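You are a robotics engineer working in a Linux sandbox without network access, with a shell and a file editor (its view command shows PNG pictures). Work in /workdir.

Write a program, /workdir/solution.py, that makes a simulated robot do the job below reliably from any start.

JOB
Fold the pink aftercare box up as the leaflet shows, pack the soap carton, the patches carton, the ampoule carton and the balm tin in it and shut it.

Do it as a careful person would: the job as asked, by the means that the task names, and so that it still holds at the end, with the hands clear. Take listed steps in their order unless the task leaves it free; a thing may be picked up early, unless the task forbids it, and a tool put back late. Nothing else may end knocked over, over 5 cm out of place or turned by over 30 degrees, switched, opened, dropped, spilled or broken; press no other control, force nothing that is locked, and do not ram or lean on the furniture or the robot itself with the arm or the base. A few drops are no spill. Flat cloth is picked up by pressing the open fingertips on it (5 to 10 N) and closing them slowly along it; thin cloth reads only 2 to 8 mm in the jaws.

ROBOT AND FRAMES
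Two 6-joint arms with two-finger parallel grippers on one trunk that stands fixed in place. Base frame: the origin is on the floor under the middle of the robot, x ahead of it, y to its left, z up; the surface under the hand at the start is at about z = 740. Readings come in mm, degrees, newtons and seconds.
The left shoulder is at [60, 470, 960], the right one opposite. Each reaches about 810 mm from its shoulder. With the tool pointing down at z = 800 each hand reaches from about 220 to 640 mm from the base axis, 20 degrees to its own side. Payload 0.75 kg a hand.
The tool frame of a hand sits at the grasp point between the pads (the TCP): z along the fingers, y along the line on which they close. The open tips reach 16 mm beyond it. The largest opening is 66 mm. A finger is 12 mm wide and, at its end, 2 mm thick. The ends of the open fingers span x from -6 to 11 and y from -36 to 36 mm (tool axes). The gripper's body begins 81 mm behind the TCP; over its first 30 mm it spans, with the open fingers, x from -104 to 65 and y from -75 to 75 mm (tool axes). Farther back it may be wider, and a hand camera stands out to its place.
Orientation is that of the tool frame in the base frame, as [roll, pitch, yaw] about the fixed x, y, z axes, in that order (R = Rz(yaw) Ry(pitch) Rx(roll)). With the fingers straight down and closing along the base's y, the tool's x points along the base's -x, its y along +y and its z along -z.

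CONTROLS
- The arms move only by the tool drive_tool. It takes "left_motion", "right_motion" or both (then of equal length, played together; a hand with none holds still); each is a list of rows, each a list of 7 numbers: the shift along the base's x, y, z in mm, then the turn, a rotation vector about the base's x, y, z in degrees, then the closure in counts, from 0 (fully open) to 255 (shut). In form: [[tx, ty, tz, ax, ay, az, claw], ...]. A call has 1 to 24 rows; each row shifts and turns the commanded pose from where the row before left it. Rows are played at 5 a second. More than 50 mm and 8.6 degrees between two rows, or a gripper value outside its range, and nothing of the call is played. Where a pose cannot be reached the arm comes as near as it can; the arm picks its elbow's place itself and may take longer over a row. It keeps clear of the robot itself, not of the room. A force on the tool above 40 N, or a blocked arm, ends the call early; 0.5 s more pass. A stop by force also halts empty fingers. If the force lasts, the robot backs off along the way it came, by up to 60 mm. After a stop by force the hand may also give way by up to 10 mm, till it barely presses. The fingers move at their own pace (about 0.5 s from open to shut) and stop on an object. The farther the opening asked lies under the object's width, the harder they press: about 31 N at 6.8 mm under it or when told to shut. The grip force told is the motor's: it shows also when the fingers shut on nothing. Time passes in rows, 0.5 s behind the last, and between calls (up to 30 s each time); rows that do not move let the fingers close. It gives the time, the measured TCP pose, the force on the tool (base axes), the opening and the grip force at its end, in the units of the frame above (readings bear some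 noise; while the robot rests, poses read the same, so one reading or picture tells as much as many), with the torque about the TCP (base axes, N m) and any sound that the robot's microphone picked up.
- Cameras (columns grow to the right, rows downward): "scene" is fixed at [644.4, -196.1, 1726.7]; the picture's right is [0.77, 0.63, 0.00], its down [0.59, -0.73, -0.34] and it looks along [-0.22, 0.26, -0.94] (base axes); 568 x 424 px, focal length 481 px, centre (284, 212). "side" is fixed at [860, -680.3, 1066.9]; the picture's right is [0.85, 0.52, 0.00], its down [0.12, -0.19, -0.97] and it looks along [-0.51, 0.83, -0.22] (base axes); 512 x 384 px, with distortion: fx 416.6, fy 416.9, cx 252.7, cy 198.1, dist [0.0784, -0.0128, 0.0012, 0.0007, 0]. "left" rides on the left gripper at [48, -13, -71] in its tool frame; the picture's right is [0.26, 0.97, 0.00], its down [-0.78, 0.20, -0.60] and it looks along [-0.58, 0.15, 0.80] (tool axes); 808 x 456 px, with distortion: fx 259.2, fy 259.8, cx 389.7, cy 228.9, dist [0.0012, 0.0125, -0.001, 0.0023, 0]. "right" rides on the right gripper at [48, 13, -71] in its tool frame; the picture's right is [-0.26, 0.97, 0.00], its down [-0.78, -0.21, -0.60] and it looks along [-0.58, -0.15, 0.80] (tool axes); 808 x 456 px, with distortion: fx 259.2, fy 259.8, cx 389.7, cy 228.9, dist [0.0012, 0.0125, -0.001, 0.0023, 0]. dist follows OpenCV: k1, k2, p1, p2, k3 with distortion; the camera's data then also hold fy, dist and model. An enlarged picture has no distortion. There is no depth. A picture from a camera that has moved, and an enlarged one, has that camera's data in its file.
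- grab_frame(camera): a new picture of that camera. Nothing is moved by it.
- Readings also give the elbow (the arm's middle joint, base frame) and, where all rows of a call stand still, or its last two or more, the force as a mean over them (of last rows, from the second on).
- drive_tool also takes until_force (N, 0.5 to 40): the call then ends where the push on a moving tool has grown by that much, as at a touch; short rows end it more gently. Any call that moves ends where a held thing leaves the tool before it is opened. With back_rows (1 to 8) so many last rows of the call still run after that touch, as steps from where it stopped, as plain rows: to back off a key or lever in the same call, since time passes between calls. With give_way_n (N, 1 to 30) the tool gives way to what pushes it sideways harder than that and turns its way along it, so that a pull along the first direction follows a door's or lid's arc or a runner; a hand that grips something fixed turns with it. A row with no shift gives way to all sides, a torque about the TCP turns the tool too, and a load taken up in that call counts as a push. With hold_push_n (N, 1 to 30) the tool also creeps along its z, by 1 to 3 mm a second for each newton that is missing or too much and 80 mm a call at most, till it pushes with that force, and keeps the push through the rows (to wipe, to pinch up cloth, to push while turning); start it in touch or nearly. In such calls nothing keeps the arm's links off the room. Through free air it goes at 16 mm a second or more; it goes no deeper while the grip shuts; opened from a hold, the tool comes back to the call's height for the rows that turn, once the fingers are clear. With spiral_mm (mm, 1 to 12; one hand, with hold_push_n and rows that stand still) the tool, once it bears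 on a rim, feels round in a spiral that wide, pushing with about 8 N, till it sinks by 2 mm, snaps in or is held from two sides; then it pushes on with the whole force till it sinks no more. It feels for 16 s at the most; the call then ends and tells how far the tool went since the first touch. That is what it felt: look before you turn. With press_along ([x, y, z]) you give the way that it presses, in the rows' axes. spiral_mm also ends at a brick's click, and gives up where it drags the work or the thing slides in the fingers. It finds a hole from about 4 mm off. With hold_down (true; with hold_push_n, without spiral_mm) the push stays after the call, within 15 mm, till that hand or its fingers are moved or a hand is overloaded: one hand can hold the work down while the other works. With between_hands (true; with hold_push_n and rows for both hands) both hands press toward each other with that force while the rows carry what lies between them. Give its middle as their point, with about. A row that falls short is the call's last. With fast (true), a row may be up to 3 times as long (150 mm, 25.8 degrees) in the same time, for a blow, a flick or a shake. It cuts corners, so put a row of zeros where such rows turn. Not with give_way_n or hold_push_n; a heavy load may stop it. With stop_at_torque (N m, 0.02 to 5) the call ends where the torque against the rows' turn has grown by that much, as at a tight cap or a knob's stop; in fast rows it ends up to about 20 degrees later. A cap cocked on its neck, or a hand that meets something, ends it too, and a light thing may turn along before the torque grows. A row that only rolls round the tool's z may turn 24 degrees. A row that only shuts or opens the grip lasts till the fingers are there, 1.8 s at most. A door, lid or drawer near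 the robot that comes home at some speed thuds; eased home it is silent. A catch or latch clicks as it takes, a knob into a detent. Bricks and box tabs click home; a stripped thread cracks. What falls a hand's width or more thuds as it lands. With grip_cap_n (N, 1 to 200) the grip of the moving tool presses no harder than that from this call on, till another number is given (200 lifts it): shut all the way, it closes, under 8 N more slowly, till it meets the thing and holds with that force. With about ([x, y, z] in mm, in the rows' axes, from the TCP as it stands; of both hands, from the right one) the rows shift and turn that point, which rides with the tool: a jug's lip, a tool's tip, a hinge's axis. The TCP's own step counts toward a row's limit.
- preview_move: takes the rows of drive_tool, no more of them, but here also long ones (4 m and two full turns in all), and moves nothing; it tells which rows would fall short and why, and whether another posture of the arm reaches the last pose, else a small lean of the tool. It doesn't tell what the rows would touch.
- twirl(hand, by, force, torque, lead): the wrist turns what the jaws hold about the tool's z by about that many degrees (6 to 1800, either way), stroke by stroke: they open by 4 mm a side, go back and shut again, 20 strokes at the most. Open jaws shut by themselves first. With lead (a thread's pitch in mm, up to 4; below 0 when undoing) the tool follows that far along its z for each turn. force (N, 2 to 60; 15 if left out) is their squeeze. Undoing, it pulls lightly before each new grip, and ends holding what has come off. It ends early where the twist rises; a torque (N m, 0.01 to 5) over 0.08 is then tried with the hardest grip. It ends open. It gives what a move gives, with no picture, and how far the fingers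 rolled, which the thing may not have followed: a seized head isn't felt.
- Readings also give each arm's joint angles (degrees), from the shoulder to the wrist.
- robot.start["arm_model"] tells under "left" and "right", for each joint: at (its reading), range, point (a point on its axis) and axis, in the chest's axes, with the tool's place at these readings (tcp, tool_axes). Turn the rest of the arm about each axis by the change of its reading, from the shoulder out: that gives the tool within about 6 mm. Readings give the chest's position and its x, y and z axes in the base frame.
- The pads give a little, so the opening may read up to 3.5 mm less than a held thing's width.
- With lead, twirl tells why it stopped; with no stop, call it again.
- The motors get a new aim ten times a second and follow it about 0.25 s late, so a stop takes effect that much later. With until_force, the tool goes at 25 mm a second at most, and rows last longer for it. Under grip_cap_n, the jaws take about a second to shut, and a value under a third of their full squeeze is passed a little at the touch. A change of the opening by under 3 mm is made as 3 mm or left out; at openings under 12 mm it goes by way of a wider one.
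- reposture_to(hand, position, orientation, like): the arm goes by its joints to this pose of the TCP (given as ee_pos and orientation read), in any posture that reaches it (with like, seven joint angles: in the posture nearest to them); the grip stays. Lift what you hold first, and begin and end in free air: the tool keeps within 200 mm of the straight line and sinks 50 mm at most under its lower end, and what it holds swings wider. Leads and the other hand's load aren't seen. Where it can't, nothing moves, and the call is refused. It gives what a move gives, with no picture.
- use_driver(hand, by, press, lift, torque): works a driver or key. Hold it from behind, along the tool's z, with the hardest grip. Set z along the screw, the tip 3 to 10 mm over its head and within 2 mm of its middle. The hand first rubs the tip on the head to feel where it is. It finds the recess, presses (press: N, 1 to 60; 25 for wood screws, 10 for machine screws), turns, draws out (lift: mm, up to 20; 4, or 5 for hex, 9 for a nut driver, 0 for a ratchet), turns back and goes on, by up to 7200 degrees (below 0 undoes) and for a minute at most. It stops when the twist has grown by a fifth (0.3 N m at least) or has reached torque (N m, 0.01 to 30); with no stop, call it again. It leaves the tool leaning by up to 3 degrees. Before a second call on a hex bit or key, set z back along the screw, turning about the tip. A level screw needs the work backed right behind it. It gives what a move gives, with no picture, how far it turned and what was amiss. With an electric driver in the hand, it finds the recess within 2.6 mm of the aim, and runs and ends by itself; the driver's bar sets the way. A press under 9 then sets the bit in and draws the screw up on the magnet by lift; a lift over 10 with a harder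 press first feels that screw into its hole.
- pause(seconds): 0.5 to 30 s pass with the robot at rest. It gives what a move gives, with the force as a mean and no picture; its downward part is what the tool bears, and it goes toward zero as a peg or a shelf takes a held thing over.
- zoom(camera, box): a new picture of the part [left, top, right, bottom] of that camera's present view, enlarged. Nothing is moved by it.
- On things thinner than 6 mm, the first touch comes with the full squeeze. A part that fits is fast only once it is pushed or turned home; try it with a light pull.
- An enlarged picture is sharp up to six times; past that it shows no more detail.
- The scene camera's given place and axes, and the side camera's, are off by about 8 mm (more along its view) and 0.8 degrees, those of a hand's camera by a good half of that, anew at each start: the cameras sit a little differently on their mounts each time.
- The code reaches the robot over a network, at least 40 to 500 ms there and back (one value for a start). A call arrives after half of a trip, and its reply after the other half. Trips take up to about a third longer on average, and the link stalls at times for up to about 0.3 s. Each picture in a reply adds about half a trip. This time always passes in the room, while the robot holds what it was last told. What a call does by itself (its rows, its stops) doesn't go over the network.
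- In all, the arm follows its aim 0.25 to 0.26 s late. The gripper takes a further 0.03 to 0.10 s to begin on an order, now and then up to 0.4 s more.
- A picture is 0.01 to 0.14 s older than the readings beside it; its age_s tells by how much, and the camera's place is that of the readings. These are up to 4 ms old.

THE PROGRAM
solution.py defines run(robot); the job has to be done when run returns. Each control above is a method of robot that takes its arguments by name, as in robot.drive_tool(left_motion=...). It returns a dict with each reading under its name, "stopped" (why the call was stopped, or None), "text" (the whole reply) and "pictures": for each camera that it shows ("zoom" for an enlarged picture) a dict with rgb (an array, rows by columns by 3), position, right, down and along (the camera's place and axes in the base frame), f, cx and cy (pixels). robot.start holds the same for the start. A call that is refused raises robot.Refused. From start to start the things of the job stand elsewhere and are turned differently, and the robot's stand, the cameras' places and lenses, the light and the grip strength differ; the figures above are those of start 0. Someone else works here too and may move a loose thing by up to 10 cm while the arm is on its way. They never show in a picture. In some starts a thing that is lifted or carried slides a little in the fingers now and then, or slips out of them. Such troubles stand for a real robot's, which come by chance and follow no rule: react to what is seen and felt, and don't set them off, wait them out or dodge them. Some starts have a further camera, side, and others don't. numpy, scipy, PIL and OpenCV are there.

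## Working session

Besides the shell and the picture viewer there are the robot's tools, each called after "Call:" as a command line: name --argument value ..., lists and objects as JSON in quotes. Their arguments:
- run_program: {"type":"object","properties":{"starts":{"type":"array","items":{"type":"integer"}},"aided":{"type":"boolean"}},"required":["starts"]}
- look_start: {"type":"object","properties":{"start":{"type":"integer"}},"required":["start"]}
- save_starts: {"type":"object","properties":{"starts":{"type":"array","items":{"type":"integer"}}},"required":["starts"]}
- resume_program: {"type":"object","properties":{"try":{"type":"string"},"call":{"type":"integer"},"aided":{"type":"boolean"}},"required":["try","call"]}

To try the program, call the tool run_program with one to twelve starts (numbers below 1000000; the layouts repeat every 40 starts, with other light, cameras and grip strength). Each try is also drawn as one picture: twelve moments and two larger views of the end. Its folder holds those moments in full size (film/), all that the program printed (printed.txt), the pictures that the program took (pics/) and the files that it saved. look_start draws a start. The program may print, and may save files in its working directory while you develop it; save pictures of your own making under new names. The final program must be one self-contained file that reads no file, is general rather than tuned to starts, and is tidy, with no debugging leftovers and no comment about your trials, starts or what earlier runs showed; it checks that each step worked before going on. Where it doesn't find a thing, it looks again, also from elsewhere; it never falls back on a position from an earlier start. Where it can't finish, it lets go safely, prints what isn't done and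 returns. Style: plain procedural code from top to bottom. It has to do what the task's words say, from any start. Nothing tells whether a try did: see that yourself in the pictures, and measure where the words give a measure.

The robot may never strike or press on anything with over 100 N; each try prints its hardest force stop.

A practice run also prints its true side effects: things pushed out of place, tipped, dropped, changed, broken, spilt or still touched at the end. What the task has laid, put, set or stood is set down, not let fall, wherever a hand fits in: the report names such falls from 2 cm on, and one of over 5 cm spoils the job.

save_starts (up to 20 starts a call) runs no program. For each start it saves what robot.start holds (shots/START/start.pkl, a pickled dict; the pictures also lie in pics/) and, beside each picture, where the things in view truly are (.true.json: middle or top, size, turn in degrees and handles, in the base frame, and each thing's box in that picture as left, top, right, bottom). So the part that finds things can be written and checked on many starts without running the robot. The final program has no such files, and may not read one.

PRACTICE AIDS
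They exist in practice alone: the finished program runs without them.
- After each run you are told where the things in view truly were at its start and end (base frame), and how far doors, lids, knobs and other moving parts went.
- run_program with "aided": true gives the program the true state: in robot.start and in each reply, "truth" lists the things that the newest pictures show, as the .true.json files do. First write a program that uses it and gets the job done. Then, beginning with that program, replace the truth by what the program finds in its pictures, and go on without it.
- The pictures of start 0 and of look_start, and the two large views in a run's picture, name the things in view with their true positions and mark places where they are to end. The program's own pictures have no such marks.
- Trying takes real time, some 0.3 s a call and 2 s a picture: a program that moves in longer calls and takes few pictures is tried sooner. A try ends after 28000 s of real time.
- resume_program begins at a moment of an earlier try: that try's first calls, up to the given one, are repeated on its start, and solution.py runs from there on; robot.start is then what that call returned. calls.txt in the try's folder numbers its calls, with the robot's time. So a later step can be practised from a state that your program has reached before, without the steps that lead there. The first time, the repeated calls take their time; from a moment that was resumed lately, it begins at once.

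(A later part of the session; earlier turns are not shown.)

```bash
cd /workdir && cat prog/a_geometry.py prog/b_vision.py
```

```text
"""Folds the pink mailer box, packs the four items into it and shuts it.

Lengths are in mm, forces in N, and angles in degrees unless they are joint angles (radians).
The box frame has its origin under the middle of the box's floor, x to the right, y toward the
lid and z up. The hand cameras are fitted to a model of the hinged card; that gives the box frame
as the looking arm sees it, and the angle of every crease.
"""
import re
from collections import namedtuple

import cv2
import numpy as np
from scipy.ndimage import map_coordinates
from scipy.spatial.transform import Rotation

HANDS = ('left', 'right')
TABLE = 740.0
UP = np.array([0.0, 0.0, 1.0])

state = {}   # the robot, its newest readings and what is known of the box and the items
arms = {}    # for each hand: kinematics, calibration and where it was last sent


class Trouble(Exception):
    """A step did not work out."""


# ---------------------------------------------------------------- geometry

def unit(v):
    v = np.asarray(v, float)
    return v / np.linalg.norm(v)


def sind(a):
    return np.sin(np.radians(a))


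def cosd(a):
    return np.cos(np.radians(a))


def rotation(vector):
    """The matrix of a rotation vector (radians)."""
    angle = np.sqrt(vector @ vector)
    if angle < 1e-12:
        return np.eye(3)
    x, y, z = vector / angle
    K = np.array([[0, -z, y], [z, 0, -x], [-y, x, 0]])
    return np.eye(3) + np.sin(angle) * K + (1 - np.cos(angle)) * K @ K


def rotation_vector(R):
    return Rotation.from_matrix(R).as_rotvec()


def turned(axis, degrees):
    return rotation(np.radians(degrees) * np.asarray(axis, float))


def orthonormal(columns):
    U, _, Vt = np.linalg.svd(np.array(columns, float).T)
    return U @ Vt


def tool_axes(z, x):
    """The tool's orientation with its fingers along z and its x axis as near to x as can be."""
    z = unit(z)
    x = unit(np.asarray(x, float) - z * np.dot(x, z))
    return np.array([x, np.cross(z, x), z]).T


def lean(toward_x, toward_y):
    """The direction of fingers that point down, and by these angles toward x and y."""
    return unit([np.tan(np.radians(toward_x)), np.tan(np.radians(toward_y)), -1])


def flat_frame(x, y, yaw):
    return turned(UP, yaw), np.array([x, y, TABLE])


def yaw_of(R):
    return np.degrees(np.arctan2(R[1, 0], R[0, 0]))


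# ---------------------------------------------------------------- arm kinematics

JOINTS = [0, 1, 3, 4, 5, 6]   # the readings hold one more joint, which never moves


def arm_model(start, hand):
    model = start['arm_model'][hand]
    chest = np.array([0, 0, 960.0])
    return dict(at=np.radians(model['at'])[JOINTS], range=np.radians(model['range'])[JOINTS],
                point=np.array(model['point'])[JOINTS] + chest,
                axis=np.array([unit(model['axis'][j]) for j in JOINTS]),
                tcp=np.array(model['tcp']) + chest, R=orthonormal(model['tool_axes']))


def chain(model, q):
    """The tool's place and orientation, the Jacobian and a point on each joint's axis."""
    R, t = np.eye(3), np.zeros(3)
    axes, points = np.empty((6, 3)), np.empty((6, 3))
    for j, (axis, point) in enumerate(zip(model['axis'], model['point'])):
        axes[j], points[j] = R @ axis, R @ point + t
        turn = rotation(axis * (q[j] - model['at'][j]))
        t = t + R @ (point - turn @ point)
        R = R @ turn
    p = R @ model['tcp'] + t
    return p, R @ model['R'], np.vstack([np.cross(axes, p - points).T, axes.T]), points


def solve_joints(model, p, R, q):
    """The joint angles near q that give this pose, and by how much they miss it."""
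    q = np.array(q, float)
    weight = np.array([1, 1, 1, 200, 200, 200.0])
    for _ in range(60):
        p_now, R_now, J, _ = chain(model, q)
        error = np.r_[p - p_now, rotation_vector(R @ R_now.T)] * weight
        if np.abs(error).max() < 0.01:
            break
        J = J * weight[:, None]
        step = np.linalg.solve(J.T @ J + 4 * np.eye(6), J.T @ error)
        q = np.clip(q + step * min(1, 0.4 / np.abs(step).max()), *model['range'].T)
    return q, np.linalg.norm(error)


def gravity_torque(model, q):
    """What the arm's own weight puts on each joint, in N m."""
    p, R, J, at = chain(model, q)
    masses = [(0.8, (at[1] + at[2]) / 2, 2), (0.45, (at[2] + at[3]) / 2, 3),
              (0.45, 0.7 * at[4] + 0.3 * at[3], 4), (0.15, at[5], 5),
              (0.75, p - 115 * R[:, 2] - 10 * R[:, 0], 6)]
    torque = np.zeros(6)
    for mass, centre, n in masses:
        arm = centre - at[:n]
        torque[:n] += 9.81e-3 * mass * (J[4, :n] * arm[:, 0] - J[3, :n] * arm[:, 1])
    return torque


# ---------------------------------------------------------------- the card

CARD = 2.5


def both_halves(half):
    return half + [(-x, y) for x, y in half[::-1]]


def mirrored(outline):
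    return [(-x, y) for x, y in outline[::-1]]


def ear_outline(sx, sy):
    points = [(88.9, 63.3), (134.2, 63.3), (134.2, 102.5), (124.3, 122.1), (88.9, 122.1)]
    return [(sx * x, sy * y) for x, y in points][::sx * sy]


SIDE = [(86.5, -63.3), (136.2, -63.3), (136.2, 63.3), (86.5, 63.3)]
WING = [(82.2, 124.3), (90, 126), (98.7, 131.8), (107, 141), (116.3, 155.6), (123.8, 171.1),
        (123.8, 217.2), (82.2, 234.2)]

# name: (parent, a point on the crease, the direction away from the crease, outline when flat)
PANELS = {
    'floor': (None, None, None, both_halves([(86.5, -66.5), (86.5, 66.5)])),
    'left side': ('floor', (-86.5, 0), (-1, 0), mirrored(SIDE)),
    'right side': ('floor', (86.5, 0), (1, 0), SIDE),
    'left front ear': ('left side', (0, -63.3), (0, -1), ear_outline(-1, -1)),
    'right front ear': ('right side', (0, -63.3), (0, -1), ear_outline(1, -1)),
    'left back ear': ('left side', (0, 63.3), (0, 1), ear_outline(-1, 1)),
    'right back ear': ('right side', (0, 63.3), (0, 1), ear_outline(1, 1)),
    'front wall': ('floor', (0, -66.5), (0, -1), both_halves([(87.3, -117.7), (87.3, -66.5)])),
    'wall top': ('front wall', (0, -117.7), (0, -1), both_halves([(83, -124.5), (83, -117.7)])),
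    'inner wall': ('wall top', (0, -124.5), (0, -1), both_halves(
        [(29.5, -173), (32.3, -176), (62.3, -176), (65, -173), (80, -173), (83, -124.5)])),
    'back wall': ('floor', (0, 66.5), (0, 1), both_halves([(85.8, 66.5), (85.8, 117.5)])),
    'lid': ('back wall', (0, 117.5), (0, 1), both_halves([(82.2, 117.5), (82.2, 240.7)])),
    'left wing': ('lid', (-82.2, 0), (-1, 0), mirrored(WING)),
    'right wing': ('lid', (82.2, 0), (1, 0), WING),
    'flap': ('lid', (0, 240.7), (0, 1), both_halves([(76.3, 240.7), (64.7, 283.7)])),
}
NAMES = list(PANELS)
CREASE_AXIS = {name: np.cross([*panel[2], 0], UP) for name, panel in PANELS.items() if panel[0]}


def ancestry(name):
    return [name] + ancestry(PANELS[name][0]) if name else []


# MOVES_WITH[i, j]: panel i moves when crease j is folded
MOVES_WITH = np.array([[other in ancestry(name) for other in NAMES] for name in NAMES])


def panel_frames(angles):
    """For each panel, the rotation and shift that take its flat points into the box frame."""
    R, t = np.empty((len(NAMES), 3, 3)), np.empty((len(NAMES), 3))
    R[0], t[0] = np.eye(3), UP * CARD / 2
    for i, name in enumerate(NAMES[1:], 1):
        parent, point = NAMES.index(PANELS[name][0]), np.array([*PANELS[name][1], 0])
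        fold = turned(CREASE_AXIS[name], angles[name])
        R[i], t[i] = R[parent] @ fold, t[parent] + R[parent] @ (point - fold @ point)
    return R, t


def blank_map():
    """A map of the flat blank at 4 pixels a mm that holds each panel's number, else -1."""
    numbers = np.full((2000, 1200), -1, np.int16)
    for i, panel in enumerate(PANELS.values()):
        corners = np.round((np.array(panel[3]) + (150, 200)) * 4).astype(np.int32)
        cv2.fillPoly(numbers, [corners], i)
    return numbers


BLANK_MAP = blank_map()


def panel_at(xy):
    column = np.clip((xy[..., 0] + 150) * 4 + 0.5, 0, 1199).astype(int)
    row = np.clip((xy[..., 1] + 200) * 4 + 0.5, 0, 1999).astype(int)
    return BLANK_MAP[row, column]


def outline_samples():
    """Points along all outlines: their panel, flat place, outward normal, and whether it is a cut."""
    panel, place, normal = [], [], []
    for i, (_, _, _, outline) in enumerate(PANELS.values()):
        for a, b in zip(np.array(outline, float), np.roll(outline, -1, axis=0)):
            length = np.linalg.norm(b - a)
            if length < 7.5:
                continue
            along = (b - a) / length
            for s in np.linspace(2.5, length - 2.5, int(length / 4) + 1):
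                panel.append(i)
                place.append([*(a + s * along), 0])
                normal.append([along[1], -along[0], 0])
    place, normal = np.array(place), np.array(normal)
    return np.array(panel), place, normal, panel_at(place + normal) < 0


def face_samples():
    """Points all over the faces: their panel and flat place."""
    place = np.array([(x, y, 0) for x in np.arange(-132, 133, 12.0) for y in np.arange(-170, 283, 12.0)])
    panel = panel_at(place)
    return panel[panel >= 0], place[panel >= 0]


EDGE_PANEL, EDGE_PLACE, EDGE_NORMAL, EDGE_CUT = outline_samples()
FACE_PANEL, FACE_PLACE = face_samples()


def placed(frames, panel, points):
    return np.einsum('nij,nj->ni', frames[0][panel], points) + frames[1][panel]


def first_hit(frames, eye, rays, panels=range(len(NAMES))):
    """The number of the panel that each ray from the eye meets first, else -1."""
    hit, depth = np.full(len(rays), -1), np.full(len(rays), np.inf)
    for i in panels:
        origin, way = (eye - frames[1][i]) @ frames[0][i], rays @ frames[0][i]
        s = (np.sign(origin[2]) * CARD / 2 - origin[2]) / (way[:, 2] + 1e-9)
        nearer = (s > 0) & (s < depth) & (panel_at(origin[:2] + s[:, None] * way[:, :2]) == i)
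        hit[nearer], depth[nearer] = i, s[nearer]
    return hit


# ---------------------------------------------------------------- pictures

def to_pixels(view, points):
    """Where points given in the camera's axes show, and whether they lie within the picture."""
    depth = np.maximum(points[..., 2], 1.0)
    x, y = np.clip(points[..., 0] / depth, -3, 3), np.clip(points[..., 1] / depth, -3, 3)
    k1, k2, p1, p2, k3 = view['dist']
    r2 = x * x + y * y
    radial = 1 + r2 * (k1 + r2 * (k2 + r2 * k3))
    u = view['f'] * (x * radial + 2 * p1 * x * y + p2 * (r2 + 2 * x * x)) + view['cx']
    v = view['fy'] * (y * radial + 2 * p2 * x * y + p1 * (r2 + 2 * y * y)) + view['cy']
    height, width = view['rgb'].shape[:2]
    inside = (points[..., 2] > 15) & (r2 < 3.6) & (u > 3) & (u < width - 4) & (v > 3) & (v < height - 4)
    return np.stack([u, v], -1), inside


def to_rays(view, pixels):
    matrix = np.array([[view['f'], 0, view['cx']], [0, view['fy'], view['cy']], [0, 0, 1]])
    xy = cv2.undistortPoints(np.asarray(pixels, float).reshape(-1, 1, 2), matrix, view['dist'])[:, 0]
    return np.c_[xy, np.ones(len(xy))]


def sample(image, pixels):
    return map_coordinates(image, [pixels[..., 1], pixels[..., 0]], order=1, mode='nearest')


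def make_view(picture, R, t):
    """A picture with its camera's axes and place, and the maps that the fits work on."""
    view = dict(rgb=picture['rgb'], R=R, t=t, f=picture['f'], fy=picture.get('fy', picture['f']),
                cx=picture['cx'], cy=picture['cy'], dist=np.array(picture.get('dist', [0.0] * 5), float))
    smooth = cv2.GaussianBlur(picture['rgb'].astype(np.float32), (0, 0), 0.8)
    red, green, blue = np.moveaxis(smooth, 2, 0)
    view['light'] = light = smooth.max(2)
    # red clips first in a bright picture; on card and wood alike it lies a third above green
    red = np.maximum(red, green * (1 + np.clip(np.minimum(red - 246, (256 - green) / 3) / 20, 0, 0.33)) * (red > 246))
    # about 0.7 for the card, lit or shaded, and about 0 for wood and greys
    colour = red - smooth.min(2)
    view['pink'] = np.clip((red + blue - 2 * green) / (colour + 15), 0, 0.8) * (blue < red)
    view['card'] = np.clip((view['pink'] - 0.35) / 0.15, -1, 1)
    view['open'] = np.ones_like(light)
    # the robot's own dark parts hide what is behind them
    dark = (light < 0.48 * np.percentile(light, 85)) & (cv2.blur(colour, (5, 5)) < 0.3 * light + 4)
    hide(view, cv2.morphologyEx(dark.astype(np.uint8), cv2.MORPH_OPEN, np.ones((9, 9), np.uint8)))
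    return view


def hide(view, mask):
    """Takes these pixels, and a margin round them, out of the fits."""
    view['open'] *= 1 - cv2.dilate(mask, np.ones((7, 7), np.uint8))
    view['card'] *= view['open']


def find_steps(image, valid, pixels, normals, reach):
    """Along each normal, the offset and the size of the best drop in the image within the reach."""
    s = np.arange(-reach - 1.5, reach + 1.6, 0.5)
    line = pixels[:, None] + normals[:, None] * s[:, None]
    value, usable = sample(image, line), sample(valid, line) > 0.99
    drop = np.maximum(value[:, :-6] - value[:, 6:], 0) * (usable[:, :-6] & usable[:, 6:])
    s = s[3:-3]
    best = np.argmax(drop * (1 - 0.5 * (s / reach) ** 2), 1)
    weight = drop ** 2 * np.exp(-0.5 * ((s - s[best][:, None]) / 1.5) ** 2) + 1e-12
    return (weight * s).sum(1) / weight.sum(1), drop[np.arange(len(best)), best]


def edge_normals(view, points, along, outward):
    """Pixels of edge points (camera axes), whether they show, and the edges' normals in the picture."""
    pixels, inside = to_pixels(view, points)
    tangent = to_pixels(view, points + 0.5 * along)[0] - pixels
    normals = tangent[:, ::-1] * (1, -1) / (np.linalg.norm(tangent, axis=1)[:, None] + 1e-9)
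    side = ((to_pixels(view, points + 0.5 * outward)[0] - pixels) * normals).sum(1)
    return pixels, inside, normals * np.sign(side)[:, None]


def normal_gradient(view, points, normals):
    """How far an edge shifts in the picture, across itself, per mm that its point moves."""
    pixels = to_pixels(view, points)[0]
    return np.stack([((to_pixels(view, points + 0.1 * step)[0] - pixels) * normals).sum(1) * 10
                     for step in np.eye(3)], 1)


def robust_step(J, offset, weight, reach, stiffness, moved):
    """The step that best explains the edges' offsets, heeding outliers little, with a pull back to the start.

    Returns it with its information matrix and what is left of each offset.
    """
    step = np.zeros(len(moved))
    for k in range(5):
        heed = weight / (1 + ((offset - J @ step) / max(0.8, reach / (1 + k))) ** 2)
        information = J.T @ (J * heed[:, None]) + np.diag(stiffness)
        step = np.linalg.solve(information, J.T @ (heed * offset) - stiffness * moved)
    return step, information, offset - J @ step


# ---------------------------------------------------------------- seeing the box

def camera_in(box, view):
    return box[0].T @ view['R'], (view['t'] - box[1]) @ box[0]


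def box_edges(view, box, frames):
    """The edge points at which pink should give way to something else in this view."""
    R, eye = camera_in(box, view)
    face = frames[0][EDGE_PANEL, :, 2]
    outward = np.einsum('nij,nj->ni', frames[0][EDGE_PANEL], EDGE_NORMAL)
    points = placed(frames, EDGE_PANEL, EDGE_PLACE)
    sight = eye - points
    sight /= np.linalg.norm(sight, axis=1)[:, None]
    facing = (sight * face).sum(1)
    points = points + face * np.sign(facing)[:, None] * CARD / 2
    pixels, inside, normals = edge_normals(view, (points - eye) @ R, np.cross(face, outward) @ R, outward @ R)
    keep = inside & (np.abs(facing) > 0.12) & (sample(view['open'], pixels) > 0.99)
    if not keep.any():
        return points[keep], pixels[keep], normals[keep], EDGE_PANEL[keep]
    points, pixels, normals, panel = points[keep], pixels[keep], normals[keep], EDGE_PANEL[keep]
    cut_shows = (EDGE_CUT & ((sight * outward).sum(1) > 0.4))[keep]
    within = first_hit(frames, eye, to_rays(view, pixels - 2 * normals) @ R.T)
    beyond = first_hit(frames, eye, to_rays(view, pixels + 5 * normals) @ R.T)
    keep = (within == panel) & ((beyond < 0) | cut_shows)
    return points[keep], pixels[keep], normals[keep], panel[keep]


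def search_box(view, box, angles, shift, turn, unsure=()):
    """The box frame, within this shift and turn on the table, that best matches the pink.

    Panels that move with the unsure creases are left out.
    """
    frames = panel_frames(angles)
    sure = ~MOVES_WITH[:, [NAMES.index(name) for name in unsure]].any(1)
    faces = placed(frames, FACE_PANEL, FACE_PLACE)[sure[FACE_PANEL]]
    rim = placed(frames, EDGE_PANEL, EDGE_PLACE + 6 * EDGE_NORMAL)[sure[EDGE_PANEL]][::2]
    centre = faces.mean(0) * (1, 1, 0)
    for step, thin in ((12, 3), (5, 1), (2, 1)):
        R, eye = camera_in(box, view)
        clear = rim[first_hit(frames, eye, rim - eye) < 0]
        points = np.vstack([faces, clear])[::thin]
        sign = np.r_[np.ones(len(faces)), -np.ones(len(clear))][::thin]
        card = cv2.GaussianBlur(view['card'], (0, 0), step / 3)
        offsets = np.arange(-(shift // step), shift // step + 1) * step
        shifts = np.array([(x, y, 0) for x in offsets for y in offsets], float)
        best = (-np.inf, None, None)
        for yaw in np.arange(-(turn // (step / 2.5)), turn // (step / 2.5) + 1) * step / 2.5:
            moved = (points - centre) @ turned(UP, yaw).T + centre
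            pixels, inside = to_pixels(view, ((moved - eye) @ R)[None] + (shifts @ R)[:, None])
            pixels = (pixels * inside[..., None] + 0.5).astype(int)
            match = card[pixels[..., 1], pixels[..., 0]] * inside * sign
            score = np.where(match < 0, 3 * match, match).sum(1)
            score -= 0.3 * np.minimum(np.linalg.norm(shifts, axis=1) + 2.5 * abs(yaw), 30) / thin
            if score.max() > best[0]:
                best = (score.max(), yaw, shifts[score.argmax()])
        spin = turned(UP, best[1])
        box = (box[0] @ spin, box[1] + box[0] @ (best[2] + centre - spin @ centre))
        shift, turn = step + 3, step / 2.5 + 1.3
    return box


def pixel_grid(view, box):
    """Rays through a coarse grid of pixels, in the box frame, and how pink each of them is."""
    height, width = view['card'].shape
    v, u = np.mgrid[4:height:7, 4:width:7].reshape(2, -1)
    known = view['open'][v, u] > 0
    u, v = u[known], v[known]
    return to_rays(view, np.c_[u, v]) @ camera_in(box, view)[0].T, view['card'][v, u]


def search_angle(view, box, angles, name, span):
    """The angle of this crease, within the span of its present value, that best explains the view."""
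    eye = camera_in(box, view)[1]
    rays, card = pixel_grid(view, box)
    moving = MOVES_WITH[:, NAMES.index(name)]
    free = first_hit(panel_frames(angles), eye, rays, np.flatnonzero(~moving)) < 0
    rays, card = rays[free], card[free]
    tries = np.arange(max(-6, angles[name] - span), angles[name] + span + 0.1, 2.5)
    scores = []
    for angle in tries:
        frames = panel_frames({**angles, name: angle})
        covered = card[first_hit(frames, eye, rays, np.flatnonzero(moving)) >= 0].sum()
        _, pixels, normals, panel = box_edges(view, box, frames)
        mine = moving[panel]
        drop = find_steps(view['pink'], view['open'], pixels[mine], normals[mine], 3)[1]
        scores.append(covered + 3 * (np.minimum(drop, 0.4) - 0.1).sum() - abs(angle - angles[name]) / span)
    return tries[np.argmax(scores)]


def fit_box(view, box, angles, doubt, sway):
    """Fits the box frame and the creases to the card's edges.

    doubt gives the spread of each crease that may be fitted, sway that of the frame's height and tilt.
    Returns the frame, the angles, their spreads and the number and share of the edge points found.
    """
    names = list(doubt)
    index = [NAMES.index(name) for name in names]
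    angles, (R, t) = dict(angles), box
    stiffness = 1 / np.array([8, 8, sway[0], sway[1], sway[1], 3] + [doubt[name] for name in names]) ** 2
    moved = np.zeros(len(stiffness))
    for reach in (20, 14, 9, 6, 4, 3, 3) if sway[0] > 5 else (10, 7, 4, 3, 3):
        frames = panel_frames(angles)
        points, pixels, normals, panel = box_edges(view, (R, t), frames)
        if len(points) < 10:
            return dict(box=(R, t), angles=angles, spread=dict(doubt), found=0, share=0.0, sure=np.inf)
        offset, drop = find_steps(view['pink'], view['open'], pixels, normals, reach)
        R_camera, eye = camera_in((R, t), view)
        gradient = normal_gradient(view, (points - eye) @ R_camera, normals) @ R_camera.T
        columns = [gradient, np.radians(np.cross(points, gradient))]
        for name, j in zip(names, index):
            lever = points - frames[0][j] @ [*PANELS[name][1], 0] - frames[1][j]
            swing = np.cross(frames[0][j] @ CREASE_AXIS[name], lever)
            columns.append((np.radians((swing * gradient).sum(1)) * MOVES_WITH[panel, j])[:, None])
        step, information, miss = robust_step(np.hstack(columns), offset, 0.25 * (drop > 0.15), reach, stiffness, moved)
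        moved += step
        R, t = R @ rotation(np.radians(step[3:6])), t + R @ step[:3]
        for name, change in zip(names, step[6:]):
            angles[name] += change
    covariance = np.linalg.inv(information)
    spread = np.sqrt(np.diag(covariance))
    found = (drop > 0.15) & (np.abs(miss) < 2)
    return dict(box=(R, t), angles=angles, spread=dict(zip(names, spread[6:])), found=int(found.sum()),
                share=found.mean(), sure=max(spread[0], spread[1]), covariance=covariance[:6, :6])
```

```bash
cd /workdir && cat prog/c_motion.py
```

```text
# ---------------------------------------------------------------- moving

# p and R: the tool in the base frame; width: the gap between the tips; load: the force and torque
# that it is to exert; squeeze: how far under that width the jaws are told to shut
Pose = namedtuple('Pose', 'p R width load squeeze')

BASE = (np.eye(3), np.zeros(3))
OPEN = 66.0
SHUT = 66.0   # as a squeeze: all the way
TIP = np.array([4.0, 0.0, 16.0])   # the middle of the shut tips, in the tool's axes
SHOULDER = {'left': np.array([60, 470, 960.0]), 'right': np.array([60, -470, 960.0])}

# The joints are soft, so each command leads its aim by what the joint will fall short.
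SAG = np.radians([0, 0.15, 0.1, 0.6, 0.55, 0])            # per N m of the arm's own weight
YIELD = np.radians([0.72, 0.22, 0.27, 1.5, 0.62, 5])      # per N m of load
FRICTION = np.radians([0.24, 0.8, 0.6, 0.2, 0.2, 0.42])   # against the way it moves

# The looks refine one estimate: each joint's lasting offset from its reading (degrees), a nudge
# on top of it that holds only near the present posture, and the box's x, y and yaw.
OFFSETS = {'left': slice(0, 6), 'right': slice(6, 12)}
NUDGES = {'left': slice(12, 18), 'right': slice(18, 24)}
PLACE = slice(24, 27)
OFFSET_SPREAD = (1, 0.5, 0.5, 2, 1.5, 2)
NUDGE_SPREAD = (0.15, 0.2, 0.3, 0.25, 0.3, 0.3)


def reading(hand, name):
    return state['readings'][f'{hand}_{name}']


def read_pose(hand):
    R = Rotation.from_euler('xyz', reading(hand, 'orientation'), degrees=True).as_matrix()
    return np.array(reading(hand, 'ee_pos')), R


def read_joints(hand):
    q = np.radians(reading(hand, 'joint angles'))[JOINTS]
    return solve_joints(arms[hand]['model'], *read_pose(hand), q)[0]


def joint_error(hand):
    """By how much the joints truly stand off their readings."""
    return np.radians(state['estimate'][OFFSETS[hand]] + state['estimate'][NUDGES[hand]])


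def true_joints(hand):
    return read_joints(hand) + joint_error(hand)


def forget(part, spread):
    """Makes this part of the estimate as uncertain as the spread says."""
    covariance = state['covariance']
    covariance[part], covariance[:, part] = 0, 0
    covariance[part, part] = np.diag(np.square(spread))


def tip_offset(width, finger):
    """A fingertip in the tool's axes: finger is 1 or -1, along the tool's y, or 0 for the middle."""
    return TIP + (0, finger * width / 2, 0)


def pose(tip, z, x, width=0.0, finger=0, push=(0, 0, 0), squeeze=0.0, frame=None):
    """The pose that puts a fingertip at this place, fingers along z, and pushes there with that force.

    Places and directions are in the box frame, unless another is given.
    """
    R_frame, t_frame = frame or state['box']
    R, force = R_frame @ tool_axes(z, x), R_frame @ push
    offset = R @ tip_offset(width, finger)
    return Pose(t_frame + R_frame @ tip - offset, R, width, np.r_[force, np.cross(offset, force)] / 1000, squeeze)


def reaching_pose(hand, tip, width=0.0, push=(0, 0, 0), least=0):
    """The pose that puts the tips at this point of the base frame, leaning as far as the reach demands."""
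    outward = (tip - SHOULDER[hand]) * (1, 1, 0)
    tilt = max(least, np.degrees(np.arcsin(np.clip((np.linalg.norm(outward) - 560) / 221, 0, 0.7))))
    z = sind(tilt) * unit(outward) - cosd(tilt) * UP
    return pose(tip + UP * 5 * sind(tilt), z, -outward, width, push=push, frame=BASE)


def tip_now(hand, finger=0):
    """Where a fingertip is, in the box frame."""
    p, R = chain(arms[hand]['model'], true_joints(hand))[:2]
    tip = p + R @ tip_offset(reading(hand, 'gripper_width'), finger)
    return (tip - state['box'][1]) @ state['box'][0]


def commands_for(hand, path, speed, rows=None):
    """The poses and claw counts to command, five a second, so that the hand follows this path."""
    arm, commands = arms[hand], []
    for end in path:
        start = arm['aim']
        turn = rotation_vector(end.R @ start.R.T)
        seconds = max(np.linalg.norm(end.p - start.p) / speed, np.degrees(np.linalg.norm(turn)) / 35,
                      abs(end.width - start.width) / min(120, 0.7 * speed),
                      100 * np.linalg.norm(end.load[:3] - start.load[:3]))
        count = rows or max(1, int(np.ceil(5 * seconds - 0.001)))
        for share in np.arange(1, count + 1) / count:
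            q, miss = solve_joints(arm['model'], start.p + share * (end.p - start.p),
                                   rotation(share * turn) @ start.R, arm['q'])
            if miss > 1:
                raise Trouble(f'the {hand} hand cannot reach a pose')
            load = start.load + share * (end.load - start.load)
            loaded = q - joint_error(hand) + YIELD * (chain(arm['model'], q)[2].T @ load)
            arm['way'] = np.clip(arm['way'] + np.degrees(loaded - arm['loaded']) / 0.15, -1, 1)
            arm['q'], arm['loaded'] = q, loaded
            arm['command'] = loaded - SAG * gravity_torque(arm['model'], q) + FRICTION * arm['way']
            asked = start.width + share * (end.width - start.width) - end.squeeze
            commands.append((*chain(arm['model'], arm['command'])[:2], round(255 * np.clip(1 - asked / OPEN, 0, 1))))
        arm['aim'] = end
    return commands


def play(commands, **options):
    """Sends the commanded poses to the robot as rows of steps."""
    first, count = 0, max(len(poses) for poses in commands.values())
    while first < count:
        motions = {}
        for hand, poses in commands.items():
            p, R = arms[hand]['sent']
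            rows = motions[f'{hand}_motion'] = []
            for i in range(first, min(count, first + 24)):
                p_next, R_next, claw = poses[min(i, len(poses) - 1)]
                step = np.r_[p_next - p, np.degrees(rotation_vector(R_next @ R.T))]
                step /= max(1, np.linalg.norm(step[:3]) / 49, np.linalg.norm(step[3:]) / 8.5)
                rows.append([*step.tolist(), int(claw)])
                p, R = p + step[:3], rotation(np.radians(step[3:])) @ R
            arms[hand]['sent'] = p, R
        state['readings'] = state['robot'].drive_tool(**motions, **options)
        stopped = state['readings']['stopped']
        if not stopped:
            first += 24
            continue
        for hand in commands:
            arms[hand].update(sent=read_pose(hand), adrift=True)
        if 'left the tool' not in stopped:
            raise Trouble(stopped)
        first += max(0, int(re.search(r'row (\d+)', stopped).group(1)) - 1)


def go(speed=120, cap=None, **paths):
    """Moves one hand or both through poses, at that many mm a second, with the grip capped."""
    options = {'grip_cap_n': cap} if cap else {}
    play({hand: commands_for(hand, path if isinstance(path, list) else [path], speed)
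          for hand, path in paths.items()}, **options)


def wait(seconds):
    state['readings'] = state['robot'].pause(seconds=seconds)


def set_command(hand, p, R):
    """Gives the arm an absolute pose, from which later rows count. For free air only."""
    angles = Rotation.from_matrix(R).as_euler('xyz', degrees=True)
    state['readings'] = state['robot'].reposture_to(hand=hand, position=p.tolist(), orientation=angles.tolist(),
                                                    like=reading(hand, 'joint angles'))
    arms[hand].update(sent=(p, R), adrift=False)


def resync(hand):
    """After a stop the robot counts its rows from a pose that is known only roughly."""
    if arms[hand]['adrift']:
        set_command(hand, *arms[hand]['sent'])


def posture(hand, target):
    """The joint angles for this pose with the forearm and the wrist rolled least, and their miss."""
    side = 1 if hand == 'left' else -1
    tries = [solve_joints(arms[hand]['model'], target.p, target.R, [0.7 * side, 0.5, 1.6, forearm, 1.0, wrist])
             for forearm in (0, -1.2, 1.2) for wrist in (-2, 0, 2)]
    return min(tries, key=lambda found: 100 * found[1] + np.abs(found[0]) @ (0, 0, 0, 1, 0, 0.3) + 5 * (found[0][4] < 0))


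def within_reach(hand, target):
    """Whether the arm gets there easily, with the hand clear of the robot's stand."""
    q, miss = posture(hand, target)
    return miss < 1 and q[2] > 0.45 and 0.25 < q[4] < 2.1 and target.p[0] > 205


def travel(hand, target):
    """Goes through free air by the joints, which keeps clear of the wrist's singularity."""
    arm = arms[hand]
    start, (end, miss) = arm['q'], posture(hand, target)
    if miss > 1:
        raise Trouble(f'the {hand} hand cannot reach a pose')
    steps = int(np.abs(end - start).max() / 0.1) + 2
    state['estimate'][NUDGES[hand]] = 0
    forget(NUDGES[hand], NUDGE_SPREAD)
    go(200, **{hand: [Pose(*chain(arm['model'], q)[:2], target.width, np.zeros(6), target.squeeze)
                      for q in np.linspace(start, end, steps + 1)[1:]]})


def rise(hand, height):
    """Lifts the tips straight up to this height over the table, if they are lower."""
    aim = arms[hand]['aim']
    lowest = min((aim.p + aim.R @ tip_offset(aim.width, finger))[2] for finger in (1, -1))
    if lowest < TABLE + height:
        go(**{hand: aim._replace(p=aim.p + UP * (TABLE + height - lowest), load=np.zeros(6))})
    resync(hand)


def park(hand):
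    side = 1 if hand == 'left' else -1
    travel(hand, Pose(np.array([330, 280 * side, 1000.0]), tool_axes(-UP, (-1, 0, 0)), OPEN, np.zeros(6), 0))


def start_up(robot):
    state.update(robot=robot, readings=robot.start, estimate=np.zeros(27), covariance=np.zeros((27, 27)),
                 angles=dict.fromkeys(NAMES[1:], 0.0))
    for hand in HANDS:
        side = 1 if hand == 'left' else -1
        arm = arms[hand] = dict(model=arm_model(robot.start, hand), way=np.zeros(6))
        forget(OFFSETS[hand], OFFSET_SPREAD)
        p, R = np.array([330, 280 * side, 1000.0]), tool_axes(-UP, (-1, 0, 0))
        set_command(hand, p, R)
        arm['q'] = arm['loaded'] = read_joints(hand)
        arm['aim'] = Pose(p, R, OPEN, np.zeros(6), 0)
        arm['mount'] = (orthonormal([(0.256 * side, 0.9667, 0), (-0.7757, 0.2053 * side, -0.5968),
                                     (-0.5769, 0.1527 * side, 0.8024)]), np.array([48, -12.4 * side, -71.0]))
```

```bash
cd /workdir && cat prog/d_looking.py prog/e_flat.py prog/z_run.py
```

```text
# ---------------------------------------------------------------- looking with the hands

# The finger on the tool's +y side, with y counted from half the opening: three straight stretches
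# of its outline as the hand's camera sees it (both ends, and the way out), and its bulk.
FINGER_OUTLINE = [((9.2, 2.5, 14), (13.2, 11.1, -6), (1, 0.3, 0.3)),
                  ((6.9, -0.5, 16), (1.1, -0.5, 16), (0, -1, 0.3)),
                  ((-1.9, -0.2, 13), (-16.7, 3.8, -29), (-0.5, -1, 0))]
FINGER_BULK = np.array([(8.8, -0.5, 16), (-0.8, -0.5, 16), (8.8, 1.6, 16), (18, 22, -30), (-17, 4, -30),
                        (-23, 5.5, -47), (-23, 26, -47), (24, 26, -47)])


def hand_view(hand):
    """A new picture from this hand's camera, with the fingers taken out of it."""
    picture = state['robot'].grab_frame(camera=hand)['pictures'][hand]
    p, R = chain(arms[hand]['model'], true_joints(hand))[:2]
    R_mount, t_mount = arms[hand]['mount']
    view = make_view(picture, R @ R_mount, p + R @ t_mount)
    mask = np.zeros(view['open'].shape, np.uint8)
    for finger in (1, -1):
        points = (FINGER_BULK + (0, reading(hand, 'gripper_width') / 2, 0)) * (1, finger, 1)
        pixels = to_pixels(view, (points - t_mount) @ R_mount)[0]
        cv2.fillConvexPoly(mask, cv2.convexHull(np.round(pixels).astype(np.int32)), 1)
    hide(view, mask)
    return view


def fit_mount(hand, view):
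    """Finds how the camera sits on the hand from the outline of the open fingers."""
    points, along, outward = [], [], []
    for finger in (1, -1):
        for a, b, out in FINGER_OUTLINE:
            line = (np.linspace(a, b, 11) + (0, OPEN / 2, 0)) * (1, finger, 1)
            points += list(line)
            along += [unit(line[1] - line[0])] * len(line)
            outward += [np.multiply(out, (1, finger, 1))] * len(line)
    points, along, outward = np.array(points), np.array(along), np.array(outward)
    R0, t0 = arms[hand]['mount']
    normals = edge_normals(view, (points - t0) @ R0, along @ R0, outward @ R0)[2]
    shifts = np.mgrid[-16:17:2, -16:17:2, -16:17:2].reshape(3, -1).T
    pixels = to_pixels(view, (points - t0 - shifts[:, None]) @ R0)[0]
    light = np.log(view['light'] + 20)
    contrast = np.clip(sample(light, pixels + 4 * normals) - sample(light, pixels - 4 * normals), -1, 0.8)
    change = np.r_[shifts[contrast.sum(1).argmax()], np.zeros(3)]
    stiffness = 1 / np.array([5, 5, 5, 0.3, 0.3, 0.3]) ** 2
    for reach in (7, 4, 3, 3):
        R, t = rotation(np.radians(change[3:])) @ R0, t0 + change[:3]
        pixels, _, normals = edge_normals(view, (points - t) @ R, along @ R, outward @ R)
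        offset, rise = find_steps(-view['light'], np.ones_like(light), pixels, normals, reach)
        gradient = normal_gradient(view, (points - t) @ R, normals) @ R.T
        J = -np.c_[gradient, np.radians(np.cross(points - t, gradient))]
        step, _, miss = robust_step(J, offset, 1.0 * (rise > 25), reach, stiffness, change)
        change += step
    if np.mean((rise > 25) & (np.abs(miss) < 1)) < 0.8:
        return False
    arms[hand]['mount'] = rotation(np.radians(change[3:])) @ R0, t0 + change[:3]
    return True


def facing_pose(hand, target, distance, forward, sideways, roll):
    """The pose whose camera has this point in the clear, at that distance.

    The fingers lean away from the shoulder and to the left by these angles, and are rolled about their line.
    """
    outward = unit((target - SHOULDER[hand]) * (1, 1, 0))
    z = np.array([outward, np.cross(UP, outward), UP]).T @ lean(forward, sideways)
    R = tool_axes(z, turned(UP, roll) @ -outward)
    eye = target - distance * R @ unit((-0.28, 0, 1))
    return Pose(eye - R @ (48, 0, -71), R, OPEN, np.zeros(6), 0)


def weigh_in(hand, fit, still):
    """Refines the estimate by one sighting of the box, which must lie flat on the table.

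    still says that the box has not been touched since the last look. Returns whether the sighting made sense.
    """
    R, t = fit['box']
    if not still:
        forget(PLACE, (30, 30, 15))
    box = state['box'] if still else flat_frame(t[0], t[1], yaw_of(R))
    p, _, J, _ = chain(arms[hand]['model'], true_joints(hand))
    H = np.zeros((6, 27))
    H[:, OFFSETS[hand]] = H[:, NUDGES[hand]] = np.vstack([np.radians(J[:3] + np.cross(J[3:].T, t - p).T), J[3:]])
    H[[0, 1, 5], PLACE] = -np.eye(3)
    miss = np.r_[t - box[1], np.degrees(rotation_vector(R @ box[0].T))]
    axes = np.kron(np.eye(2), R)
    noise = 0.25 * axes @ fit['covariance'] @ axes.T + np.diag([0.1] * 3 + [0.005] * 3)
    trust = np.linalg.inv(H @ state['covariance'] @ H.T + noise)
    if miss @ trust @ miss > 60:
        return still and weigh_in(hand, fit, False)
    gain = state['covariance'] @ H.T @ trust
    state['estimate'][PLACE] = *box[1][:2], yaw_of(box[0])
    state['estimate'] -= gain @ miss
    state['covariance'] -= gain @ H @ state['covariance']
    state['box'] = flat_frame(*state['estimate'][PLACE])
    return True


def see_box(view, doubt, shift, turn, sway=(3.0, 1.0)):
    """Searches the view for the box and the doubtful creases (name: span), and fits it all."""
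    angles = dict(state['angles'])
    box = search_box(view, state['box'], angles, shift, turn, doubt)
    for name, span in doubt.items():
        angles[name] = search_angle(view, box, angles, name, span)
    spreads = {name: 2.0 if abs(angles[name]) > 3 else 0.7 for name in angles} | dict.fromkeys(doubt, 6.0)
    return fit_box(view, box, angles, spreads, sway)


def look(hand, doubt=None, still=False):
    """Finds the box and the doubtful creases with this hand's camera. Returns whether it did."""
    wait(0.5)
    view = hand_view(hand)
    sway = (3.0, 1.0) if state['calibrated'] else (12.0, 4.0)
    for shift, turn in ((12, 5), (125, 45)):
        fit = see_box(view, doubt or {}, shift, turn, sway)
        if fit['found'] >= 30 and fit['share'] > 0.7 and fit['sure'] < 2 and weigh_in(hand, fit, still):
            state['angles'] = fit['angles']
            return True
    return False


# distance, forward lean, sideways lean and roll for looks from afar
FAR_VIEWS = {'left': [(340, 0, 0, -20), (260, 0, 30, -70), (340, 20, -30, -70), (280, 0, 15, 20), (300, 20, -30, -35)],
             'right': [(260, 20, 0, 35), (340, 35, 30, 35), (300, 30, -15, 0), (260, 35, 15, -20)]}


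def far_views(hand):
    """Takes the hand to each of its views from afar that it can reach."""
    for view in FAR_VIEWS[hand]:
        target = state['box'][1] + state['box'][0] @ ((0, 30, 0) if hand == 'left' else (20, -20, 0))
        target = facing_pose(hand, target, *view)
        if within_reach(hand, target):
            travel(hand, target)
            yield


def find_box(hand, doubt=None):
    """Looks for the box from afar, from one place after another."""
    rise(hand, 150)
    if not any(look(hand, doubt) for _ in far_views(hand)):
        raise Trouble('the box is not to be seen')


def box_shift(frame):
    """How far the box lies from this frame, in mm; a degree of turn counts as 2 mm."""
    return max(np.linalg.norm(state['box'][1] - frame[1]), 2 * abs(yaw_of(frame[0].T @ state['box'][0])))


def approach(hand, hover, doubt=None, still=False):
    """Takes the hand to hover(), a pose over the box, and looks, till the box lies where it was thought."""
    for _ in range(4):
        before = state['box']
        travel(hand, hover())
        if not look(hand, doubt, still):
            find_box(hand, doubt)
        elif box_shift(before) < 20:
            return
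    raise Trouble('the box is not to be seen from near')


def calibrate():
    """Finds the blank, how each camera sits on its hand, and the offsets of the joints."""
    state.update(box=flat_frame(340, 125, -45), calibrated=False)
    for hand in HANDS:
        mounted, seen = False, 0
        for _ in far_views(hand):
            wait(0.5)
            mounted = mounted or fit_mount(hand, hand_view(hand))
            seen += mounted and look(hand, still=seen > 0 or hand == 'right')
        park(hand)
        if seen < 2:
            raise Trouble(f'the {hand} camera does not find the blank')
        forget(OFFSETS[hand], np.zeros(6))
    state['calibrated'] = True


# ---------------------------------------------------------------- sliding the blank

def in_base(frame, point):
    return frame[1] + frame[0] @ point


def drag_forces(spots, goal, press):
    """The sideways force at each spot that overcomes the friction under the two pressed panels."""
    now = state['box']
    corners = np.array([(x, y, 0) for x in (-85, 85) for y in (-66, 66, 118, 240)], float)
    way = np.array([in_base(goal, corner) - in_base(now, corner) for corner in corners]) @ now[0]
    friction = 0.1 * press * way / (np.linalg.norm(way, axis=1)[:, None] + 1)
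    lever = (spots['left'] - spots['right']) * (1, 1, 0)
    torque = np.cross(corners - (spots['left'] + spots['right']) / 2, friction).sum(0)[2]
    couple = torque * np.cross(UP, lever) / (lever @ lever)
    return {'left': friction.sum(0) / 2 + couple, 'right': friction.sum(0) / 2 - couple}


def slide_blank(goal, press=11):
    """Both hands press on flat panels and drag the blank toward this frame."""
    now = state['box']
    near = [np.array(spot) for spot in ((40, -95, CARD), (40, -30, CARD), (55, 25, CARD))]
    clear = [spot for spot in near if in_base(now, spot)[0] > 285 and in_base(goal, spot)[0] > 285]
    spots = {'left': np.array((-30, 200, CARD)), 'right': (clear or near[::-1])[0]}
    forces = drag_forces(spots, goal, press)

    def at(hand, frame, up=0, push=(0, 0, 0)):
        return reaching_pose(hand, in_base(frame, spots[hand]) + UP * up, push=frame[0] @ push)

    for hand in HANDS:
        rise(hand, 90)
    approach('left', lambda: at('left', state['box'], 130)._replace(width=OPEN))
    if box_shift(now) > 20:
        return
    now = state['box']
    travel('right', at('right', now, 90))
    go(**{hand: [at(hand, now, 80), at(hand, now, 12)] for hand in HANDS})
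    go(25, **{hand: [at(hand, now), at(hand, now, push=-press * UP)] for hand in HANDS})
    start, end = (np.r_[frame[1][:2], yaw_of(frame[0])] for frame in (now, goal))
    frames = [flat_frame(*place) for place in np.linspace(start, end, int(box_shift(goal) / 6) + 3)]
    play({hand: [command for frame in frames[:1] * 2 + frames + frames[-1:] * 2
                 for command in commands_for(hand, [at(hand, frame, push=forces[hand] - press * UP)], 200, rows=1)]
          for hand in HANDS})
    state['box'] = goal
    go(**{hand: [at(hand, goal, push=-4 * UP), at(hand, goal), at(hand, goal, 90)] for hand in HANDS})


def arrange(x, y, yaw, leeway=12):
    """Slides the blank till it lies about here."""
    goal = flat_frame(x, y, yaw)
    if box_shift(goal) < leeway:
        return
    for _ in range(6):
        slide_blank(goal)
        approach('left', lambda: reaching_pose('left', in_base(state['box'], (-30, 200, 130)), OPEN))
        if box_shift(goal) < min(leeway, 10):
            return park('right')
    raise Trouble('the blank does not slide into place')


# ---------------------------------------------------------------- folding a panel that lies flat

# How the left hand takes each panel: the point on its crease, the panel's length, which way the
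# tool's x runs along the crease, the hand's lean along the crease, and how hard it presses.
PINCHES = {'left side': ((-86.5, 35), 49.7, -1, 0, 21), 'right side': ((86.5, 0), 49.7, 1, 8, 26),
           'wall top': ((0, -117.7), 55.3, -1, 0, 20), 'right wing': ((82.2, 194), 41.8, 1, 8, 26),
           'left wing': ((-82.2, 194), 41.8, 1, 0, 21), 'flap': ((0, 240.7), 43.2, 1, 0, 21)}


def pinch_axes(name):
    """The way out from the crease, the hand's axes when upright, and which finger is the inner one."""
    _, _, x_sign, along_lean, _ = PINCHES[name]
    outward = np.array([*PANELS[name][2], 0.0])
    R = tool_axes(-UP, x_sign * np.cross(UP, outward))
    return outward, R @ turned((0, 1, 0), along_lean), -int(np.sign(R[:, 1] @ outward))


def pinch_pose(name, inset, tilt, width, press=0, up=0, squeeze=0):
    """The inner fingertip stands this far inside the crease; the tilt about it raises the outer one."""
    outward, R, inner = pinch_axes(name)
    R = turned(CREASE_AXIS[name], tilt) @ R
    tip = np.array([*PINCHES[name][0], CARD + up]) - inset * outward
    return pose(tip, R[:, 2], R[:, 0], width, inner, -press * UP, squeeze)


def pinch_width(angle, tilt, inset, length):
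    """The opening at which the outer finger just touches the panel."""
    edge = np.array([length * cosd(angle) + 1.2 * sind(angle) + inset, length * sind(angle) - 1.2 * cosd(angle) - 1.3])
    height = edge @ (-sind(tilt), cosd(tilt))
    width = edge @ (cosd(tilt), sind(tilt)) - 0.105 * height
    if height > 0:
        width = max(width, (inset * sind(angle) + 1.2 + 1.3 * cosd(angle)) / sind(angle - tilt))
    return width


def level_tilt(name, inset, width):
    """Feels the tilt at which the inner tip stands on the card and the outer one on the table."""
    inner = pinch_axes(name)[2]
    go(left=[pinch_pose(name, inset, 3, width, up=up) for up in (20, 8)])
    go(20, left=[pinch_pose(name, inset, 3, width, press) for press in (0, 12)])
    on_card = tip_now('left', inner)[2]
    lag = tip_now('left', -inner)[2] - on_card - width * sind(3)
    go(20, left=[pinch_pose(name, inset, -2.3, width, 12), pinch_pose(name, inset, -7, width, 12, up=5.3)])
    on_table = tip_now('left', -inner)[2]
    lag += on_table - tip_now('left', inner)[2] + width * sind(7)
    return np.degrees((on_table - on_card - lag / 2) / width) - 0.5


def end_pinch(name, inset, tilt):
    go(40, left=[pinch_pose(name, inset, tilt, OPEN, 10), pinch_pose(name, inset, tilt, OPEN, up=8),
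                 pinch_pose(name, inset, 5, OPEN, up=8)])
    go(left=pinch_pose(name, inset, 3, OPEN, up=65))
    resync('left')


def catch_edge(name, inset, top=48):
    """Holds the blank down with one tip, and lifts the flat panel by its cut edge with the other."""
    _, length, _, _, press = PINCHES[name]
    span = length + inset
    width = min(65, span + 6)
    tilt = level_tilt(name, inset, width) + 0.4
    go(20, left=pinch_pose(name, inset, tilt, width, press))
    go(100, cap=8, left=[pinch_pose(name, inset, tilt + more, span, press, squeeze=SHUT)
                         for more in (0, 0, *np.linspace(0, 3.5, 7))])
    go(100, left=pinch_pose(name, inset, top, span - 3, press, squeeze=SHUT))
    wait(4)
    end_pinch(name, inset, top)
    state['angles'][name] = 20.0


def stroke_plan(angle, goal, inset, length):
    """Panel angle, hand tilt and opening along a stroke that keeps the outer finger under the panel."""
    height = length * sind(angle - 2) - inset * sind(2)
    top = min(44, np.degrees(np.arcsin(min(1, 0.65 * length / inset))))
    touch = inset * sind(top)
    plan = []
    for now in np.linspace(angle, goal, int(max(0, goal - angle) / 9) + 2):
        least = max(min(height, 22), height - 0.6 * (now - angle))
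        tilt = max([2] + [tilt for tilt in np.arange(2, top, 0.5)
                          if length * sind(now - tilt) - inset * sind(tilt) >= least or now - tilt > 90])
        if now > 90 + top:
            tilt = min(tilt, 1 + np.degrees(np.arctan2(touch * sind(now) - 1.2 * cosd(now) - 1.3,
                                                       inset + touch * cosd(now) + 1.2 * sind(now))))
        plan.append((now, tilt, pinch_width(now, tilt, inset, length)))
    return plan


def bend_panel(name, inset, goal):
    """Holds the blank down with one tip, and bends the raised panel on by tilting and shutting the hand."""
    _, length, _, _, press = PINCHES[name]
    angle, felt = state['angles'][name], inset
    go(80, left=pinch_pose(name, inset, 4, OPEN, up=8))
    go(25, left=[pinch_pose(name, inset, 4, OPEN), pinch_pose(name, inset, 2, OPEN, press)])
    width = min(65, pinch_width(angle, 2, inset, length))
    if angle < 50:
        go(35, cap=8, left=[pinch_pose(name, inset, 2, width, press, squeeze=8)] * 4)
        extra = reading('left', 'gripper_width') - width
        felt += extra if extra > -5.5 and angle < 40 else 0
    plan = stroke_plan(angle + 8 * (angle >= 40), goal, felt, length)
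    while len(plan) > 1:
        part = [step for step in plan[1:] if step[2] > plan[0][2] - 9] or plan[1:2]
        squeeze = 5 if part[0][0] - part[0][1] < 52 else 1
        go(60, cap=8 if part[0][0] < 105 else 11,
           left=[pinch_pose(name, inset, tilt, width, press, squeeze=squeeze) for _, tilt, width in part])
        plan = plan[len(part):]
        reached, tilt, width = plan[0]
        if reading('left', 'gripper_width') > width + 4:
            go(60, left=pinch_pose(name, inset, tilt, reading('left', 'gripper_width'), press, squeeze=squeeze))
            break
    wait(5)
    end_pinch(name, inset, tilt)
    state['angles'][name] = max(angle, 0.6 * (reached - 3))


def fold_flat(name, rest, place, inset=7):
    """Folds a panel up from the table till it stays at about this angle; place() puts the box right."""
    length = PINCHES[name][1]
    goal = rest / 0.6 + 3
    for _ in range(9):
        place()
        before = state['box']
        approach('left', lambda: pinch_pose(name, inset, 3, OPEN, up=65), {name: 40})
        angle = state['angles'][name]
        if angle > rest - 6:
            return
        if box_shift(before) > 12:
            continue
        if angle < 9:
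            catch_edge(name, inset)
        else:
            deep = min(0.72 * length if goal < 145 else length + 4, 58 - length * cosd(angle))
            bend_panel(name, deep, min(goal, 75 + 99.4 * deep / length))
    raise Trouble(f'the {name} does not stay up')


def fold_left_side():
    fold_flat('left side', 81, lambda: arrange(372, 165, -32, 16))


def fold_right_side():
    fold_flat('right side', 81, lambda: arrange(355, 150, -32, 22))


# ---------------------------------------------------------------- the job

STEPS = [('find the blank', calibrate),
         ('fold the left side up', fold_left_side),
         ('fold the right side up', fold_right_side)]


def let_go():
    """Eases off and opens both hands, and lifts them clear of the box."""
    for hand in HANDS:
        arm = arms[hand]
        arm['q'] = true_joints(hand)
        here = Pose(*chain(arm['model'], arm['q'])[:2], reading(hand, 'gripper_width'), np.zeros(6), 0)
        arm['aim'] = here
        go(40, **{hand: [here._replace(width=min(OPEN, here.width + 10))] * 4})
        rise(hand, 130)


def attempt(name, step):
    """Does one step; after trouble it lets go, finds the box anew and tries again."""
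    for tries in range(3):
        try:
            if tries and state['calibrated']:
                park('right')
                find_box('left')
            step()
            return True
        except (Trouble, state['robot'].Refused) as trouble:
            print(f'Could not {name}: {trouble}')
            try:
                let_go()
            except (Trouble, state['robot'].Refused):
                pass
    return False


def run(robot):
    start_up(robot)
    for number, (name, step) in enumerate(STEPS):
        if not attempt(name, step):
            print('Not done:', '; '.join(name for name, _ in STEPS[number:]))
            return
```

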